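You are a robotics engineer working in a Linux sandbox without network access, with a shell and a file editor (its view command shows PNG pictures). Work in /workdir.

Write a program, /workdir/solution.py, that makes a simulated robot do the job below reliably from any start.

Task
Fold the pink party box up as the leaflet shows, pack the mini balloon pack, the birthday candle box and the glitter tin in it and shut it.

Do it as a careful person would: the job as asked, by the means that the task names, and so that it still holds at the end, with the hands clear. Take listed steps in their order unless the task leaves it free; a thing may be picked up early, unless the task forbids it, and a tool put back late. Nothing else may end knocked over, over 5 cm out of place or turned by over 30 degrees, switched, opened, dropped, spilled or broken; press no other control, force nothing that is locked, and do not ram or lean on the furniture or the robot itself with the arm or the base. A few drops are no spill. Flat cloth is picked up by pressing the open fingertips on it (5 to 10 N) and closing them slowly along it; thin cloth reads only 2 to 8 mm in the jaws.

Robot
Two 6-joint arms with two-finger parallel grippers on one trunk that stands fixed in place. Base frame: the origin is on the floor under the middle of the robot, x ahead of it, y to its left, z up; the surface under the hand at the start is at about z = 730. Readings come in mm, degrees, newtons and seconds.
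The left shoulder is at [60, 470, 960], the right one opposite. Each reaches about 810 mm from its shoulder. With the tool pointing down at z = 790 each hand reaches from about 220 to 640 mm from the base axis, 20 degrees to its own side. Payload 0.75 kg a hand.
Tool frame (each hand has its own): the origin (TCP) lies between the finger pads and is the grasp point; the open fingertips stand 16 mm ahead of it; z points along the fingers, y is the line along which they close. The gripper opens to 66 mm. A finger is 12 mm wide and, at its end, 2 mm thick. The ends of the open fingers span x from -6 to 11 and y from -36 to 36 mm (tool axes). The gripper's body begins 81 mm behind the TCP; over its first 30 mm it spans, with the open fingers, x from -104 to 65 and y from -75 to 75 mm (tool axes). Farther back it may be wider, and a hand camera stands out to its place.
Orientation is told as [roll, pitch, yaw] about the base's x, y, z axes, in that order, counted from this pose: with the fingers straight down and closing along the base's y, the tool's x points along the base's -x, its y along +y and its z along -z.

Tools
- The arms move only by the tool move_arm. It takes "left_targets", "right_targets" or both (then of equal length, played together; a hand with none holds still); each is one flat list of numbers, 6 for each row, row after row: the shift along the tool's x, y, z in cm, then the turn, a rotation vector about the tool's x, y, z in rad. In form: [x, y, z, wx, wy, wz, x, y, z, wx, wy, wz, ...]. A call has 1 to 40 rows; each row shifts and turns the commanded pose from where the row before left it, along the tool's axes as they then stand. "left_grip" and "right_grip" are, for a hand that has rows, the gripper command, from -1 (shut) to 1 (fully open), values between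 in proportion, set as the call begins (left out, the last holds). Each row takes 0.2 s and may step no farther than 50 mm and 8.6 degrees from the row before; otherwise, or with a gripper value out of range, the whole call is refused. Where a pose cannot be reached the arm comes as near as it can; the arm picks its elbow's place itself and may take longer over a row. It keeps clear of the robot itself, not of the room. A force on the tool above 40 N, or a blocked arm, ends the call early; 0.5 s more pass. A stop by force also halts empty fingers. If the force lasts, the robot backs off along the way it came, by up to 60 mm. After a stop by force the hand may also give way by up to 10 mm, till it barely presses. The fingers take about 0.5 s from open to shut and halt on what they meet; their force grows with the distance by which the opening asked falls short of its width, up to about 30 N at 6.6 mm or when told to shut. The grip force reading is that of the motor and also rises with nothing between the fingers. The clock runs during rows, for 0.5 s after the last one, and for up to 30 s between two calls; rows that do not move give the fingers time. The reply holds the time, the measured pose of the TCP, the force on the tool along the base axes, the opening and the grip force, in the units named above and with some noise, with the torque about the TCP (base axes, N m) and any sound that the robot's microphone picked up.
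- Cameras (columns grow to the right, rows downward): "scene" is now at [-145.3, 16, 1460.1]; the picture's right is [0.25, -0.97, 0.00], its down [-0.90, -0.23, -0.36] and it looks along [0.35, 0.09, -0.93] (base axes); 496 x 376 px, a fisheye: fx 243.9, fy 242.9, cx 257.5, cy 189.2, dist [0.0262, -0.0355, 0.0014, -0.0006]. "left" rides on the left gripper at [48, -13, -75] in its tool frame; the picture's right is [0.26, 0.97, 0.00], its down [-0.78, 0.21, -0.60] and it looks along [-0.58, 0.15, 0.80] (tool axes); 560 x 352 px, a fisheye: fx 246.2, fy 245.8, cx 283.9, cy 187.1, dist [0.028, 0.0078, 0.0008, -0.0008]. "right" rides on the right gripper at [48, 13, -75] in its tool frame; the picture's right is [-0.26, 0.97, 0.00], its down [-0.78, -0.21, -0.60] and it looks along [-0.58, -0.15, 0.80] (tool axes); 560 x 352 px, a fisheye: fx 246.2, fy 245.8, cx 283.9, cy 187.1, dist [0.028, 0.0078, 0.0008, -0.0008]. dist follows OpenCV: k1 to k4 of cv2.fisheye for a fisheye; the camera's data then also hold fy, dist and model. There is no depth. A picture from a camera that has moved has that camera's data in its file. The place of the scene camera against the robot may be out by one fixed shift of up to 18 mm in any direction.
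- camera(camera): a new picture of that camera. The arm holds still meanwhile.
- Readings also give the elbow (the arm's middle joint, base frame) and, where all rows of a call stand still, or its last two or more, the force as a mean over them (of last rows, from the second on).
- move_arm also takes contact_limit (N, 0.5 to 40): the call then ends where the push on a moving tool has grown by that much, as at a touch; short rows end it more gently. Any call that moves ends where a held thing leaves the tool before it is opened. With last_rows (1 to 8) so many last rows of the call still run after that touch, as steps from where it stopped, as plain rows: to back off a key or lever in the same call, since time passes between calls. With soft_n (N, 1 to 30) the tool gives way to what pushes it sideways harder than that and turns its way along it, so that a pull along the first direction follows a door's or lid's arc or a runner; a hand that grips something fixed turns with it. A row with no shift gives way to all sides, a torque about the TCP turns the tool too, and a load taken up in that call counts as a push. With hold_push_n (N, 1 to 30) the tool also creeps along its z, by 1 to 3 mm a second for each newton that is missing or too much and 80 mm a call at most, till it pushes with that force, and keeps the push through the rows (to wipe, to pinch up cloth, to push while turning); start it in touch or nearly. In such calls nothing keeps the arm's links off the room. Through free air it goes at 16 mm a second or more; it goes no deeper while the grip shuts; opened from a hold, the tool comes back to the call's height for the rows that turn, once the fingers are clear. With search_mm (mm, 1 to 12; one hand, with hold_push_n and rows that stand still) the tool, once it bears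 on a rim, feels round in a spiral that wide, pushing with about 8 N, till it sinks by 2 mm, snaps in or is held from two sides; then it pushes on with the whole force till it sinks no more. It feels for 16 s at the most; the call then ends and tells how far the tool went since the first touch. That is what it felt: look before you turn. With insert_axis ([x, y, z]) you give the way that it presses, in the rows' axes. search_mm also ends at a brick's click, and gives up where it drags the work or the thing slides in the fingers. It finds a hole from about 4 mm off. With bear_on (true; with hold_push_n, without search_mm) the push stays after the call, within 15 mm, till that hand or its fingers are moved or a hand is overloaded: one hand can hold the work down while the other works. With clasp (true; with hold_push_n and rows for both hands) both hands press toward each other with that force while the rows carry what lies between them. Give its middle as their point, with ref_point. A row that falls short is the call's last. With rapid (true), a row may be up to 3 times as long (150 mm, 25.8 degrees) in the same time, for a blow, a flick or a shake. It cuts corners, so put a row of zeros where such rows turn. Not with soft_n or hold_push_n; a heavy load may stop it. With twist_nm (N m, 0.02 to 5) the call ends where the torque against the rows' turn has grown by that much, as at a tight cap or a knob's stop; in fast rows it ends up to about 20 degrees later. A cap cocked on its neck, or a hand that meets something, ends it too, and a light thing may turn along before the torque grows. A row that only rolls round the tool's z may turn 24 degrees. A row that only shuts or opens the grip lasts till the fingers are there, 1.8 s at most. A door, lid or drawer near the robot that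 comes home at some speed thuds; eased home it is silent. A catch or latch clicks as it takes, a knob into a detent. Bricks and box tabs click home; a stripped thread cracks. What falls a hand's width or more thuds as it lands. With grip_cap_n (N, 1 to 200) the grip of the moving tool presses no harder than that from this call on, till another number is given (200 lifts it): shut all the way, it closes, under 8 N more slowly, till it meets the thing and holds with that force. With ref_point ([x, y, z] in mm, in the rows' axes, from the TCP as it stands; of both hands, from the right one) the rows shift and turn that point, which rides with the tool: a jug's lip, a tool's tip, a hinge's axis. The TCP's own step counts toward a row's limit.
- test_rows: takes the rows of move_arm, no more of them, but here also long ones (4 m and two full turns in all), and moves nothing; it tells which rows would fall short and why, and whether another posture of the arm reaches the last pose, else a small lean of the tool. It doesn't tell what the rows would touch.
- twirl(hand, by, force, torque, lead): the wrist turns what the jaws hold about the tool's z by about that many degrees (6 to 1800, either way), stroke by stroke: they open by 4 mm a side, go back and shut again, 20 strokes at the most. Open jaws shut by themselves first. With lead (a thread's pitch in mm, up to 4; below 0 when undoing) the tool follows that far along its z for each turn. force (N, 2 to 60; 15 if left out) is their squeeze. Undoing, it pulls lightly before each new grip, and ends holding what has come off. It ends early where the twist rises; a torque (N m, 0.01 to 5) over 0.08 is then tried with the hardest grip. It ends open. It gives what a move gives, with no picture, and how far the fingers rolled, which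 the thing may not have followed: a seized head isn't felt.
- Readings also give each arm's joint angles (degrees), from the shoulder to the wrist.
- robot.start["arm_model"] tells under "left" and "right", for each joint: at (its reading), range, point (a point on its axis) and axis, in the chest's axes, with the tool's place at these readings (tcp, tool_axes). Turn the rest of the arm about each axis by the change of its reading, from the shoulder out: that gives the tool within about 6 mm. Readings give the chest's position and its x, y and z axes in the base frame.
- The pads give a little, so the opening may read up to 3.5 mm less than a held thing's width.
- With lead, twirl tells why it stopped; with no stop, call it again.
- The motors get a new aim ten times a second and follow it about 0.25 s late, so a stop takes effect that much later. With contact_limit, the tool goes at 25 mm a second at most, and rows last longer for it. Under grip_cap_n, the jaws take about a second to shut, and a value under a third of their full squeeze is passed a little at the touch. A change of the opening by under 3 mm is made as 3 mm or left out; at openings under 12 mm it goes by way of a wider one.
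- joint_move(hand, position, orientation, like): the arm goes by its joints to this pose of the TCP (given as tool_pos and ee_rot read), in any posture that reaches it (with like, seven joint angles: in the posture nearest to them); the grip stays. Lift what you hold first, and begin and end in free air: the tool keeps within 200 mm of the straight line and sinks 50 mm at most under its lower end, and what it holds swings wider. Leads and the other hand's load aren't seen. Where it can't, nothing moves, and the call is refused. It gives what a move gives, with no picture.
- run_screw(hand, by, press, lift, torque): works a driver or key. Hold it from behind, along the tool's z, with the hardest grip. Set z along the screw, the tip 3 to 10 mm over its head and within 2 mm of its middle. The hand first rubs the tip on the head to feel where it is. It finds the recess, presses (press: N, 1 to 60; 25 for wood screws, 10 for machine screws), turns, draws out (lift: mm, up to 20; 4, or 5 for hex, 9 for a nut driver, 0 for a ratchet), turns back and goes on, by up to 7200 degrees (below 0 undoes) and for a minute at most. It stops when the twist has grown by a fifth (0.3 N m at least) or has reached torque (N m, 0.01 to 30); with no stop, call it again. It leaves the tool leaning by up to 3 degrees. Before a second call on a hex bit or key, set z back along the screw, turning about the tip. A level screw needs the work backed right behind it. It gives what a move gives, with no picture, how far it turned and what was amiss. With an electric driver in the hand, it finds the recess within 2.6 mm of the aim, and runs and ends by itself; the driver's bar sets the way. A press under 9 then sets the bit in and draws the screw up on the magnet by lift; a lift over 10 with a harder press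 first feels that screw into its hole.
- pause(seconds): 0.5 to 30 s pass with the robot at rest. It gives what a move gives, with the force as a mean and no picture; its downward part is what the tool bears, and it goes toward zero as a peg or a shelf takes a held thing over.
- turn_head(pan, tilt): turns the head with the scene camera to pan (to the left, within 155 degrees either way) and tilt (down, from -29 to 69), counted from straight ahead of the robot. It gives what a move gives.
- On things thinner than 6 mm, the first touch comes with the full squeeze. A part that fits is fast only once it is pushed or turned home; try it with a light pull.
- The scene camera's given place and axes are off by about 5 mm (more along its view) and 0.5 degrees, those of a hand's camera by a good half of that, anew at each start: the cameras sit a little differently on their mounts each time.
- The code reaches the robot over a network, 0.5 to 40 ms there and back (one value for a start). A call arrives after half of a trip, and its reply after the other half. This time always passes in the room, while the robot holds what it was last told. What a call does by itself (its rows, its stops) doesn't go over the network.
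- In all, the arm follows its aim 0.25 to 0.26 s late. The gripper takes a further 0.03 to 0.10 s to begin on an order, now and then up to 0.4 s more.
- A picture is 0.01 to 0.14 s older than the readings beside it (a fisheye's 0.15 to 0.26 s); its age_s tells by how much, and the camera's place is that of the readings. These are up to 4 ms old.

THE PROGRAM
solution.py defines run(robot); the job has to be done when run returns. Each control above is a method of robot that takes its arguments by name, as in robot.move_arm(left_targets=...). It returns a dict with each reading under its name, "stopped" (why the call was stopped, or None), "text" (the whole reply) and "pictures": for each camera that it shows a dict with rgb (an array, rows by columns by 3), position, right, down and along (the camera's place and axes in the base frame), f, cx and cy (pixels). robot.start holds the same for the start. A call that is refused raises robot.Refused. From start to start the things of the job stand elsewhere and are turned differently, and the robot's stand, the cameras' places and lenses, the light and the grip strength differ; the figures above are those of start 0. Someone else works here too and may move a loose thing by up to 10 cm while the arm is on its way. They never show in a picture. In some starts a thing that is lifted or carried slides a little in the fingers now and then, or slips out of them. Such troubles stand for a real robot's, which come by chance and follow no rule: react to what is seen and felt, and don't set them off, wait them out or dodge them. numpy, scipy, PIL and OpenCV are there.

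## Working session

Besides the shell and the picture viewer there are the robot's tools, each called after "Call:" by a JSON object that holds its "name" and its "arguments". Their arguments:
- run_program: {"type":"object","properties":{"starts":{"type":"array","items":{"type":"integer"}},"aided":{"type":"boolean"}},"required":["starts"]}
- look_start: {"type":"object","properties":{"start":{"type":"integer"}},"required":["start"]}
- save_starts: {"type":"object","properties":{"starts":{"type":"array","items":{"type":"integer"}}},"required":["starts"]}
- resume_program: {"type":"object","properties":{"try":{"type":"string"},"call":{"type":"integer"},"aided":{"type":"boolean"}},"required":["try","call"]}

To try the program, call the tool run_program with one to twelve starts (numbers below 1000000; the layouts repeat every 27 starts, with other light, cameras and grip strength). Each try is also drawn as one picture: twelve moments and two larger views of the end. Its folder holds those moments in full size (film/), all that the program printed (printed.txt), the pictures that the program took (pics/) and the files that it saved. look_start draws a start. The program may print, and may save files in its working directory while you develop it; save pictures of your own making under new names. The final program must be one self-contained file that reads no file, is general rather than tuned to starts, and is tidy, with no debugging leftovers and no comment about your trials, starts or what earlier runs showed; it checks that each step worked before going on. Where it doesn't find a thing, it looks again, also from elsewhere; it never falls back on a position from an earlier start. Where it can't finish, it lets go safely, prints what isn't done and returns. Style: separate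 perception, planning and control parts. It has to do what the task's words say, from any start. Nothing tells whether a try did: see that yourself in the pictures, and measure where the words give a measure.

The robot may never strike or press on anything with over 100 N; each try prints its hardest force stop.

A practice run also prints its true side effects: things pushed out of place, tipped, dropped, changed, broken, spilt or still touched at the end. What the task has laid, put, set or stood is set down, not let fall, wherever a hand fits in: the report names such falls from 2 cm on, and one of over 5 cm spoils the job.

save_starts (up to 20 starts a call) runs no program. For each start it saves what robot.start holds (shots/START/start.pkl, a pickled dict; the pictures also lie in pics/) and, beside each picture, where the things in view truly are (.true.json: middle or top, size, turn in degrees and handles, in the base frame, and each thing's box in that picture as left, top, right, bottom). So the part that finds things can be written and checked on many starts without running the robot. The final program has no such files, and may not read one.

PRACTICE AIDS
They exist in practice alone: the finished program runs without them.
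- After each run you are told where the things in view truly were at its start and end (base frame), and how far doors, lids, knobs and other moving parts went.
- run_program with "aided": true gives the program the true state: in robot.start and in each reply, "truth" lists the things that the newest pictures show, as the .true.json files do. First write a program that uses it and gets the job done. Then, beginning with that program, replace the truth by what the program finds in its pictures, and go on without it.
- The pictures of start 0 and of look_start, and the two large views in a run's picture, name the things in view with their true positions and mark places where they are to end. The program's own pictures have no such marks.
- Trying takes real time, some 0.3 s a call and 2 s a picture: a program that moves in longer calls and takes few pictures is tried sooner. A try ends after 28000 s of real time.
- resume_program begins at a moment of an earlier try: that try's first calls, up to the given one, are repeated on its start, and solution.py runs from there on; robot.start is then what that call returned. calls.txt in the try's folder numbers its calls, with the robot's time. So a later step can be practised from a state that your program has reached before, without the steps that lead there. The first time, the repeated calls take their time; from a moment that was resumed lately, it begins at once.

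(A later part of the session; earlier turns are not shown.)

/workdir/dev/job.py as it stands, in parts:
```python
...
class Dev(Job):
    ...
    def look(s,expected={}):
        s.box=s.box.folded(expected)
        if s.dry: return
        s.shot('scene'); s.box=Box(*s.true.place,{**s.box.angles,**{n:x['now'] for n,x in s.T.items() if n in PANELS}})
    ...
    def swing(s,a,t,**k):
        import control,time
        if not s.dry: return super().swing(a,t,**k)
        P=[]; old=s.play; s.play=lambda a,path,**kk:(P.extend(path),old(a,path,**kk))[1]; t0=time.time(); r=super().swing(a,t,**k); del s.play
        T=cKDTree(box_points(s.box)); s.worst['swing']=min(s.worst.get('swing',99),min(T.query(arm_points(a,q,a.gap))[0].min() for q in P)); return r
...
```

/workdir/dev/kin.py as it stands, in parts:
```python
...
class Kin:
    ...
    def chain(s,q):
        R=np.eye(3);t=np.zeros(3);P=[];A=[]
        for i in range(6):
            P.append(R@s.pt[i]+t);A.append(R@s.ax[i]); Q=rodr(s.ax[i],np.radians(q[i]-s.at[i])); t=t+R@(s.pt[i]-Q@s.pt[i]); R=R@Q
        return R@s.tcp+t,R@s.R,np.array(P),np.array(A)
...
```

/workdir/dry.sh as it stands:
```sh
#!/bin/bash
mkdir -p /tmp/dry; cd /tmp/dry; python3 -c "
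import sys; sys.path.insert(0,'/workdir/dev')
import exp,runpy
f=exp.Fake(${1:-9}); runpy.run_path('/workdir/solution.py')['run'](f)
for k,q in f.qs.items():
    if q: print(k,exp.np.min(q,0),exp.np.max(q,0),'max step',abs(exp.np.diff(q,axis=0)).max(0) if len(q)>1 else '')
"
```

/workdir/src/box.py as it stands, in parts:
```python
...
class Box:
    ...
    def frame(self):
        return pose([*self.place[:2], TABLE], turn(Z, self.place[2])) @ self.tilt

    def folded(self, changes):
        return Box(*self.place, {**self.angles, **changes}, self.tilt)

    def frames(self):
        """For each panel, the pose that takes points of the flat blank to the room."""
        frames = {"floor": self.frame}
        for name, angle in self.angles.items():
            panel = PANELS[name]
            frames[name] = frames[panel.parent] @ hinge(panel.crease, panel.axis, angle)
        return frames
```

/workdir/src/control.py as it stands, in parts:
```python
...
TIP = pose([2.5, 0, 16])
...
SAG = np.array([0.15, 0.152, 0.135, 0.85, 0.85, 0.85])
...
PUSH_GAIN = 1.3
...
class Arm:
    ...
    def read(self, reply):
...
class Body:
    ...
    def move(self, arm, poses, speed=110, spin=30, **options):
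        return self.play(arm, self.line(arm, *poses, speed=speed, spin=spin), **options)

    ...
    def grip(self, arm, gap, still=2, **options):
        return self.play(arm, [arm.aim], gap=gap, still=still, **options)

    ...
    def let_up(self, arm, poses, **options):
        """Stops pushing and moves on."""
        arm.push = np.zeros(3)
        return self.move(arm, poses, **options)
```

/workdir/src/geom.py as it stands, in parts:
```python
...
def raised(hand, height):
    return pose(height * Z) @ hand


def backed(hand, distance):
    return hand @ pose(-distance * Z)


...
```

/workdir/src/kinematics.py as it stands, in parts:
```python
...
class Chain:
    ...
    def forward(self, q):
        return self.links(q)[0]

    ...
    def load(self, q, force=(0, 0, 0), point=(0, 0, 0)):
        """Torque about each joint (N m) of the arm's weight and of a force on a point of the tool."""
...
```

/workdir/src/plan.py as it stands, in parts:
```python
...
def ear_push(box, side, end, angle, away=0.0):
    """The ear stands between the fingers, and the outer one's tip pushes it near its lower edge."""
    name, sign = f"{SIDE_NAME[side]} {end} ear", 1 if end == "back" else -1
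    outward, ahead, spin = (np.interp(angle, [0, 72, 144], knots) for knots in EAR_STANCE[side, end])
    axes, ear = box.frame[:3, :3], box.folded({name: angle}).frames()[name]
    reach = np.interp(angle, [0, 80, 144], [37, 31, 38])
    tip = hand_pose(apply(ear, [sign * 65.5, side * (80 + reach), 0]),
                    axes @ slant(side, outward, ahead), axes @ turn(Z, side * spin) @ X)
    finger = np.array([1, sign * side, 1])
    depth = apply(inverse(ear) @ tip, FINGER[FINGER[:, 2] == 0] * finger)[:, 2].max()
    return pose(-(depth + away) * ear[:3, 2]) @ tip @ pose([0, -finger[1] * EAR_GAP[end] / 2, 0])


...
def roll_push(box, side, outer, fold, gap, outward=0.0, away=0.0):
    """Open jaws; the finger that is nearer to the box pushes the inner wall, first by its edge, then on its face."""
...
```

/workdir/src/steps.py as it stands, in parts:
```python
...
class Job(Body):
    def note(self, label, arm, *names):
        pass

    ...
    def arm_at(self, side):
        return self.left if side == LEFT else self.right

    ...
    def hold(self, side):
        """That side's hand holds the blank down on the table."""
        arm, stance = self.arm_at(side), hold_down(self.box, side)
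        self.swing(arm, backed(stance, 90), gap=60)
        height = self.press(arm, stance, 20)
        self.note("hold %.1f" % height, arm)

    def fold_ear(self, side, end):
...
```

```bash
cd /workdir; python3 - <<'E'
s=open('src/plan.py').read()
s=s.replace("""box.folded({name: angle}).frames()[name]
    reach""","""box.folded({name: angle, end + " wall": wall}).frames()[name]
    reach""").replace("""    axes, ear = box.frame[:3, :3], box.folded({name: angle, end""","""    wall = np.interp(angle, [0, 100], [box.angles[end + " wall"], 90])
    axes, ear = box.frame[:3, :3], box.folded({name: angle, end""")
open('src/plan.py','w').write(s)
s=open('src/steps.py').read()
s+='''
    def release(self, arm):
        self.let_up(arm, [backed(arm.hand, 12), backed(arm.hand, 90)])

    def roll_side(self, side):
        """Pushes the flap up and over the ears, then squeezes it till its tab locks. Keeps hold of the wall."""
        arm, name, box = self.arm_at(side), SIDE_NAME[side], self.box
        names = name + " outer wall", name + " wall top", name + " inner wall"
        bend = box.angles[name + " wall top"] + box.angles[name + " inner wall"]
        lean = 0 if side == LEFT else 18
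        start = roll_push(box, side, 0, bend, 58, away=12)
        self.swing(arm, raised(start, 60), gap=58)
        self.move(arm, [start])
        self.note("by", arm, *names)
        states = [(0, f) for f in np.arange(bend, 72, 11)] + [(5 + 81 * t, 75 + 40 * t) for t in np.linspace(0, 1, 13)]
        path = [roll_push(box, side, outer, fold, 58, lean * outer / 86) for outer, fold in states]
        for first in range(0, len(path), 3):
            self.move(arm, path[first:first + 3], speed=60)
            self.note("sweep %d %d" % states[first:first + 3][-1], arm, *names)
        for outer, fold, gap in ((88, 126, 46), (90, 138, 38), (90, 150, 29), (90, 162, 21), (90, 173, 13), (90, 180, 9)):
            self.move(arm, [roll_push(box, side, outer, fold, gap, lean * max(0, 162 - fold) / 47)], gap=gap if gap > 9 else 0)
            self.note("squeeze %d" % fold, arm, *names, "back wall", "front wall")
        self.grip(arm, 0, still=3)
        self.note("shut", arm, *names, "back wall", "front wall", name + " back ear", name + " front ear")
'''
open('src/steps.py','w').write(s)
E
cat > solution.py <<'E'
import sys; sys.path.insert(0,'/workdir/dev')
from job import *
def run(robot):
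    g=Dev(robot,(350,158,0),front_wall=77,back_wall=72,left_inner_wall=26,right_wall_top=44,right_inner_wall=8,right_front_ear=82,right_back_ear=86); L,R=g.left,g.right
    if g.dry: g.hold(LEFT)
    else: L.push=-20*Z; L.command=L.chain.forward(L.joints-SAG*L.chain.load(L.joints,PUSH_GAIN*20*Z,TIP[:3,3]))
    g.release(L); g.look(); g.hold(RIGHT); g.look()
    g.fold_ear(LEFT,'back'); g.fold_ear(LEFT,'front'); g.roll_side(LEFT)
E
./dry.sh 9; tail -1 runs/046_start9/calls.txt; python3 - <<'E'
import sys; sys.path.insert(0,'/workdir/src')
from plan import *
b=Box(0,0,0)
for o,f,g in((86,115,58),(88, 126, 46), (90, 138, 38), (90, 150, 29), (90, 162, 21), (90, 173, 13), (90, 180, 9)):
    h=roll_push(b,1,o,f,g); print(o,f,g,(h[:3,3]-[0,0,730]).round(1),'B',round(h[1,3]+g/2,1))
E
```

```text
hold 0.0 l q5 24
hold 0.0 r board 17 q5 25 lim 18
by l swing 27
ear l 
ear l 
ear l 
ear l 
ear l 
off l 
by l plat 25 lim 8 swing 27
ear l q5 29 lim 13
ear l q5 29 lim 12
ear l q5 28 lim 12
ear l q5 26 lim 13
ear l q5 24 lim 12
116 190.2 s camera
86 115 58 [-14.   73.1  49.5] B 102.1
88 126 46 [-14.   68.   40.3] B 91.0
90 138 38 [-14.   67.4  31.3] B 86.4
90 150 29 [-14.   69.   24.9] B 83.5
90 162 21 [-14.   72.3  19.9] B 82.8
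90 173 13 [-14.   75.7  16.7] B 82.2
90 180 9 [-14.   78.6  15.5] B 83.1Traceback (most recent call last):
  File "<string>", line 4, in <module>
    f=exp.Fake(9); runpy.run_path('/workdir/solution.py')['run'](f)
                   ~~~~~~~~~~~~~~~~~~~~~~~~~~~~~~~~~~~~~~~~~~~~~^^^
  File "/workdir/solution.py", line 8, in run
    g.fold_ear(LEFT,'back'); g.fold_ear(LEFT,'front'); g.roll_side(LEFT)
                             ~~~~~~~~~~^^^^^^^^^^^^^^
  File "/workdir/src/steps.py", line 146, in fold_ear
    self.move(arm, path + [raised(path[-1], 60)], speed=80)
    ~~~~~~~~~^^^^^^^^^^^^^^^^^^^^^^^^^^^^^^^^^^^^^^^^^^^^^^
  File "/workdir/src/control.py", line 153, in move
    return self.play(arm, self.line(arm, *poses, speed=speed, spin=spin), **options)
                          ~~~~~~~~~^^^^^^^^^^^^^^^^^^^^^^^^^^^^^^^^^^^^^
  File "/workdir/src/control.py", line 144, in line
    raise Trouble(f"the {arm.side} arm does not reach {np.round(target[:3, 3])}")
geom.Trouble: the left arm does not reach [332. 240. 813.]
```

```bash
cd /workdir; ls; wc -l src/*.py dev/*.py; cat solution.py; cat dry.sh
```

```text
dev
dry.sh
log.pkl
pics
runs
shots
solution.py
src
start0
v
    87 src/box.py
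   201 src/control.py
    93 src/geom.py
    83 src/kinematics.py
    97 src/plan.py
    85 src/room.py
   172 src/steps.py
    46 dev/base.py
    37 dev/cal1.py
    33 dev/cal2.py
    35 dev/cal3.py
    17 dev/cam.py
    43 dev/clear.py
    37 dev/e17.py
    28 dev/e20.py
    15 dev/e21.py
    21 dev/e22.py
   101 dev/exp.py
    55 dev/fit0.py
    71 dev/flat.py
    17 dev/geo.py
    62 dev/job.py
    24 dev/kin.py
    16 dev/opt.py
    18 dev/over.py
   111 dev/prims.py
    12 dev/rect.py
    52 dev/rig.py
    14 dev/sheet.py
     9 dev/t1.py
    18 dev/t10.py
    27 dev/t11.py
     4 dev/t12.py
    22 dev/t14.py
    11 dev/t15.py
    16 dev/t16.py
     8 dev/t17.py
    18 dev/t18.py
    26 dev/t19.py
     7 dev/t2.py
    24 dev/t20.py
    39 dev/t21.py
    16 dev/t3.py
    12 dev/t4.py
    16 dev/t5.py
    12 dev/t6.py
    13 dev/t7.py
    26 dev/t8.py
    13 dev/t9.py
    12 dev/tips.py
  2032 total
import sys; sys.path.insert(0,'/workdir/dev')
from job import *
def run(robot):
    g=Dev(robot,(350,158,0),front_wall=77,back_wall=72,left_inner_wall=26,right_wall_top=44,right_inner_wall=8,right_front_ear=82,right_back_ear=86); L,R=g.left,g.right
    if g.dry: g.hold(LEFT)
    else: L.push=-20*Z; L.command=L.chain.forward(L.joints-SAG*L.chain.load(L.joints,PUSH_GAIN*20*Z,TIP[:3,3]))
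    g.release(L); g.look(); g.hold(RIGHT); g.look()
    g.fold_ear(LEFT,'back'); g.fold_ear(LEFT,'front'); g.roll_side(LEFT)
#!/bin/bash
mkdir -p /tmp/dry; cd /tmp/dry; python3 -c "
import sys; sys.path.insert(0,'/workdir/dev')
import exp,runpy
f=exp.Fake(${1:-9}); runpy.run_path('/workdir/solution.py')['run'](f)
for k,q in f.qs.items():
    if q: print(k,exp.np.min(q,0),exp.np.max(q,0),'max step',abs(exp.np.diff(q,axis=0)).max(0) if len(q)>1 else '')
"
```

```bash
cd /workdir; cat src/geom.py src/kinematics.py src/box.py src/room.py
```

```text
import numpy as np
import cv2
from scipy.ndimage import map_coordinates
from scipy.optimize import least_squares
from scipy.spatial import cKDTree
from scipy.spatial.transform import Rotation

# ---------------------------------------------------------------------------
# Geometry. Lengths are in mm, angles in degrees, poses are 4 x 4 matrices.
# ---------------------------------------------------------------------------

X, Y, Z = np.eye(3)
FINGERS_DOWN = np.diag([-1.0, 1.0, -1.0])


class Trouble(Exception):
    """A step did not work out."""


def unit(v):
    v = np.asarray(v, float)
    return v / (np.linalg.norm(v, axis=-1, keepdims=True) + 1e-12)


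def turn(axis, angle):
    x, y, z = unit(axis)
    k = np.array([[0, -z, y], [z, 0, -x], [-y, x, 0]])
    a = np.radians(angle)
    return np.eye(3) + np.sin(a) * k + (1 - np.cos(a)) * k @ k


def from_rotvec(v):
    return turn(v, np.linalg.norm(v))


def to_rotvec(r):
    return np.degrees(cv2.Rodrigues(np.ascontiguousarray(r))[0].ravel())


def pose(position=(0, 0, 0), rotation=None):
    t = np.eye(4)
    t[:3, 3] = position
    if rotation is not None:
        t[:3, :3] = rotation
    return t


def inverse(t):
    return pose(-t[:3, :3].T @ t[:3, 3], t[:3, :3].T)


def apply(t, points):
    return np.asarray(points, float) @ t[:3, :3].T + t[:3, 3]


def hinge(point, axis, angle):
    r = turn(axis, angle)
    return pose(np.asarray(point, float) - r @ point, r)


def raised(hand, height):
    return pose(height * Z) @ hand


def backed(hand, distance):
    return hand @ pose(-distance * Z)


def blend(a, b, f):
    r = a[:3, :3] @ from_rotvec(f * to_rotvec(a[:3, :3].T @ b[:3, :3]))
    return pose(a[:3, 3] + f * (b[:3, 3] - a[:3, 3]), r)


def gap_between(a, b):
    """Distance and angle between two poses."""
    return (np.linalg.norm(a[:3, 3] - b[:3, 3]),
            np.linalg.norm(to_rotvec(a[:3, :3].T @ b[:3, :3])))


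def from_rpy(rpy):
    return Rotation.from_euler("xyz", rpy, degrees=True).as_matrix() @ FINGERS_DOWN


def to_rpy(r):
    return Rotation.from_matrix(r @ FINGERS_DOWN).as_euler("xyz", degrees=True)


def heading(t):
    return np.degrees(np.arctan2(t[1, 0], t[0, 0]))


def wrap(angle, period=360.0):
    return (angle + period / 2) % period - period / 2
from geom import *

# ---------------------------------------------------------------------------
# Arm model
# ---------------------------------------------------------------------------

JOINTS = [0, 1, 3, 4, 5, 6]
LINK_MASS = (0.8, 0.32, 0.41, 0.12, 0.75)


class Chain:
    """The joints of one arm as the motors know them."""

    def __init__(self, start, side):
        model = start["arm_model"][side]
        chest = np.array(start["chest position"], float) * Z
        self.home = np.array(model["at"], float)[JOINTS]
        self.limits = np.array(model["range"], float)[JOINTS]
        self.points = np.array(model["point"], float)[JOINTS] + chest
        self.axes = unit(np.array(model["axis"], float)[JOINTS])
        axes = Rotation.from_matrix(np.array(model["tool_axes"]).T).as_matrix()
        self.tool = pose(np.array(model["tcp"]) + chest, axes)
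        self.cross = np.array([np.cross(np.eye(3), a) for a in self.axes])
        self.cross2 = self.cross @ self.cross

    def links(self, q):
        """Tool pose, joint points and joint axes."""
        a = np.radians(q - self.home)[:, None, None]
        turns = np.eye(3) + np.sin(a) * self.cross + (1 - np.cos(a)) * self.cross2
        r, t = np.eye(3), np.zeros(3)
        points, axes = np.empty((6, 3)), np.empty((6, 3))
        for i in range(6):
            points[i], axes[i] = r @ self.points[i] + t, r @ self.axes[i]
            r = r @ turns[i]
            t = points[i] - r @ self.points[i]
        return pose(t, r) @ self.tool, points, axes

    def forward(self, q):
        return self.links(q)[0]

    def solve(self, target, q):
        """Joint angles near q for a tool pose, or None."""
        q = np.array(q, float)
        for _ in range(30):
            tool, points, axes = self.links(q)
            shift = target[:3, 3] - tool[:3, 3]
            spin = to_rotvec(target[:3, :3] @ tool[:3, :3].T)
            if np.abs(shift).max() < 0.01 and np.abs(spin).max() < 0.005:
                return q
            jacobian = np.vstack([np.radians(np.cross(axes, tool[:3, 3] - points).T), axes.T])
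            step = np.linalg.solve(jacobian.T @ jacobian + 1e-6 * np.eye(6), jacobian.T @ np.r_[shift, spin])
            q += step * min(1.0, 25.0 / np.abs(step).max())
        return None

    def posture(self, target):
        """Joint angles for a tool pose with the elbow up and the wrist bent forward, or None."""
        wrist = apply(target, apply(inverse(self.tool), self.points[4])) - self.points[1]
        swing = np.degrees(np.arctan2(wrist[1], wrist[0])) * self.axes[0, 2]
        home = self.points[4] - self.points[1]
        q = self.home.copy()
        q[0] += swing - np.degrees(np.arctan2(home[1], home[0])) * self.axes[0, 2]
        q[1:5] = 30, 90, 0, 60
        q[5] += wrap(to_rotvec(self.forward(q)[:3, :3].T @ target[:3, :3])[2])
        q = self.solve(target, q)
        if q is None:
            return None
        if wrap(q[4]) < 0:
            q[3:] = q[3] + 180, -q[4], q[5] + 180
        return wrap(q)

    def within(self, q, margin=2.0):
        return bool((q > self.limits[:, 0] + margin).all() and (q < self.limits[:, 1] - margin).all())

    def load(self, q, force=(0, 0, 0), point=(0, 0, 0)):
        """Torque about each joint (N m) of the arm's weight and of a force on a point of the tool."""
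        tool, p, axes = self.links(q)
        centres = [(p[1] + p[2]) / 2, (p[2] + p[3]) / 2, (p[3] + p[4]) / 2,
                   p[4] + 45 * tool[:3, 2], apply(tool, [-10, 0, -100])]
        torque = (np.cross(apply(tool, point) - p, force) * axes).sum(1)
        for link, (mass, centre) in enumerate(zip(LINK_MASS, centres), 1):
            lever = centre - p[:link + 1]
            torque[:link + 1] += 9.81 * mass * (lever[:, 0] * axes[:link + 1, 1] - lever[:, 1] * axes[:link + 1, 0])
        return torque / 1000
from geom import *

# ---------------------------------------------------------------------------
# The box. Its frame lies on the table under the middle of the floor, with x
# towards the lid. Outlines and creases are those of the flat blank.
# ---------------------------------------------------------------------------

TABLE = 730.0
CARD = 3.0
LEFT, RIGHT = 1, -1
SIDE_NAME = {LEFT: "left", RIGHT: "right"}


class Panel:
    """A piece of card. `crease` is a point of its crease, `out` points from there across the panel."""

    def __init__(self, parent, crease, out, outline):
        self.parent = parent
        self.crease = np.array([*crease, CARD / 2])
        self.out = np.array([*out, 0.0])
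        self.axis = np.cross(self.out, Z)
        self.outline = np.array(outline, float)
        self.length = ((self.outline - self.crease[:2]) @ self.out[:2]).max()
        low, high = self.outline.min(0), self.outline.max(0)
        xs, ys = (np.linspace(a, b, int((b - a) / 6) + 2) for a, b in zip(low, high))
        grid = np.array([(x, y, CARD / 2) for x in xs for y in ys])
        self.grid = grid[self.covers(grid, -1.5)]

    def covers(self, points, margin=0.0):
        """Which points of the flat blank's plane lie on this panel."""
        contour = self.outline.astype(np.float32)
        return np.array([cv2.pointPolygonTest(contour, (float(x), float(y)), True) > margin for x, y in points[:, :2]])


def both_halves(half):
    return half + [(x, -y) for x, y in reversed(half) if y]


def cut_panels():
    panels = {
        "floor": Panel(None, (0, 0), (1, 0), both_halves([(-51.5, 83.3), (51.5, 83.3)])),
        "front wall": Panel("floor", (-51.5, 0), (-1, 0), both_halves(
            [(-98, 0), (-101, 7), (-107.3, 10), (-107.3, 80), (-51.5, 80)])),
        "back wall": Panel("floor", (51.5, 0), (1, 0), both_halves([(51.5, 80), (106.4, 80)])),
        "lid": Panel("back wall", (106.4, 0), (1, 0), both_halves([(106.4, 72), (206.2, 72)])),
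        "tuck flap": Panel("lid", (206.2, 0), (1, 0), both_halves(
            [(206.2, 67.7), (235, 67.7), (243, 66), (249.4, 61.8), (253.7, 55.3), (255.2, 47.7)])),
    }
    ear = [(54.5, 80), (54.5, 127.7), (89.5, 127.7), (104.5, 100), (104.5, 80)]
    for m, side in SIDE_NAME.items():
        for name, parent, y, outline in (
                ("front ear", "front wall", 80, [(-x, y) for x, y in ear]),
                ("back ear", "back wall", 80, ear),
                ("outer wall", "floor", 83.3, [(-53, 83.3), (-53, 138.3), (53, 138.3), (53, 83.3)]),
                ("wall top", side + " outer wall", 138.3, [(-49.3, 138.3), (-49.3, 145), (49.3, 145), (49.3, 138.3)]),
                ("inner wall", side + " wall top", 145, [(-49.3, 145), (-46.3, 199), (46.3, 199), (49.3, 145)]),
                ("lid wing", "lid", 72, [(109, 72), (122.7, 98.5), (135, 108.2), (152, 118.3), (184, 118.3), (199, 72)])):
            panels[f"{side} {name}"] = Panel(parent, (0, m * y), (0, m), [(x, m * y) for x, y in outline])
    return panels


PANELS = cut_panels()


class Box:
    """Where the box stands and how far each crease is folded."""

    def __init__(self, x, y, yaw, angles=None, tilt=np.eye(4)):
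        self.place = np.array([x, y, yaw], float)
        self.tilt = tilt
        self.angles = {name: 0.0 for name in PANELS if name != "floor"}
        self.angles.update(angles or {})

    @property
    def frame(self):
        return pose([*self.place[:2], TABLE], turn(Z, self.place[2])) @ self.tilt

    def folded(self, changes):
        return Box(*self.place, {**self.angles, **changes}, self.tilt)

    def frames(self):
        """For each panel, the pose that takes points of the flat blank to the room."""
        frames = {"floor": self.frame}
        for name, angle in self.angles.items():
            panel = PANELS[name]
            frames[name] = frames[panel.parent] @ hinge(panel.crease, panel.axis, angle)
        return frames
from kinematics import *
from box import *

# ---------------------------------------------------------------------------
# Planning: room for the arms
# ---------------------------------------------------------------------------


def lofted(sections, spacing):
    """Points on the skin of a body given by its cross sections (z, x from, x to, y from, y to)."""
    points = []
    for a, b in zip(sections, sections[1:]):
        for z, x0, x1, y0, y1 in np.linspace(a, b, int(abs(a[0] - b[0]) / spacing) + 2):
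            xs, ys = (np.linspace(lo, hi, int((hi - lo) / spacing) + 2) for lo, hi in ((x0, x1), (y0, y1)))
            points += [(x, y, z) for x in xs for y in ys if x in (x0, x1) or y in (y0, y1)]
    return np.array(points)


FINGER = lofted([(0, -3.5, 6, 0, 2), (-20, -11, 11, 1.7, 10), (-60, -26, 22, 5, 24), (-88, -31, 25, 6, 28)], 10)
PALM = np.vstack([lofted(part, 14) for part in (
    [(-88, -24, 15, -76, 76), (-116, -24, 15, -76, 76)],
    [(-95, 15, 63, -25, 25), (-118, 15, 63, -25, 25)],
    [(-110, -40, 25, -20, 20), (-160, -40, 25, -25, 25), (-245, -32, 32, -32, 32)],
    [(-113, -105, -75, -24, 24), (-145, -120, -40, -24, 24), (-163, -100, -40, -24, 24)])])


def hand_points(gap):
    finger = FINGER + [0, gap / 2, 0]
    return np.vstack([finger, finger * [1, -1, 1], PALM])


def arm_points(arm, q, gap):
    """Points on the hand and the forearm."""
    joints = arm.chain.links(q)[1]
    forearm = np.linspace(joints[4], joints[2], 12)[:, None] + 32 * np.vstack([np.eye(3), -np.eye(3)])
    return np.vstack([apply(arm.hand_at(q), hand_points(gap)), forearm.reshape(-1, 3)])


def box_points(box):
    return np.vstack([apply(frame, PANELS[name].grid) for name, frame in box.frames().items()])


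def room_left(points):
    """How far points stay from the table, the robot's own platform, the leaflet, the goods and the shelf."""
    x, y, h = points[:, 0], points[:, 1], points[:, 2] - TABLE

    def outside(*distances):
        return np.linalg.norm(np.maximum(distances, 0), axis=0).min()
    return min(h.min(), outside(x - 177, h - 107), outside(490 + 0.3 * h - x, 350 - y, h - 230),
               outside(y - 8, h - 26), outside(560 - x, y + 330))


def free_way(arm, other, box, end, gap, margin=22.0):
    """Joint positions to pass on the way to `end`: the first of some ways that keeps clear, or else the clearest."""
    things = cKDTree(box_points(box))
    neighbour = cKDTree(arm_points(other, other.aim, other.gap))

    def clearance(q):
        points = arm_points(arm, q, gap)
        return min(things.query(points, distance_upper_bound=60)[0].min(), room_left(points),
                   neighbour.query(points, distance_upper_bound=80)[0].min() - 15)

    def above(q, height, back):
        return arm.joints_for(raised(backed(arm.hand_at(q), back), height), q)

    wanted = min(margin, clearance(arm.aim) - 2, clearance(end) - 2)
    ways = [[end]]
    for height, back in ((60, 0), (0, 60), (60, 60), (130, 0), (130, 60), (200, 0)):
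        first, last = above(arm.aim, height, back), above(end, height, back)
        ways += [[first, end], [last, end], [first, last, end]]
    best = -np.inf, [end]
    for way in ways:
        if any(q is None for q in way):
            continue
        least = np.inf
        for a, b in zip([arm.aim] + way, way):
            for q in np.linspace(a, b, int(np.abs(b - a).max() / 4) + 3)[1:]:
                least = min(least, clearance(q))
                if least < best[0]:
                    break
        if least >= wanted:
            return way
        if least > best[0]:
            best = least, way
    return best[1]
```

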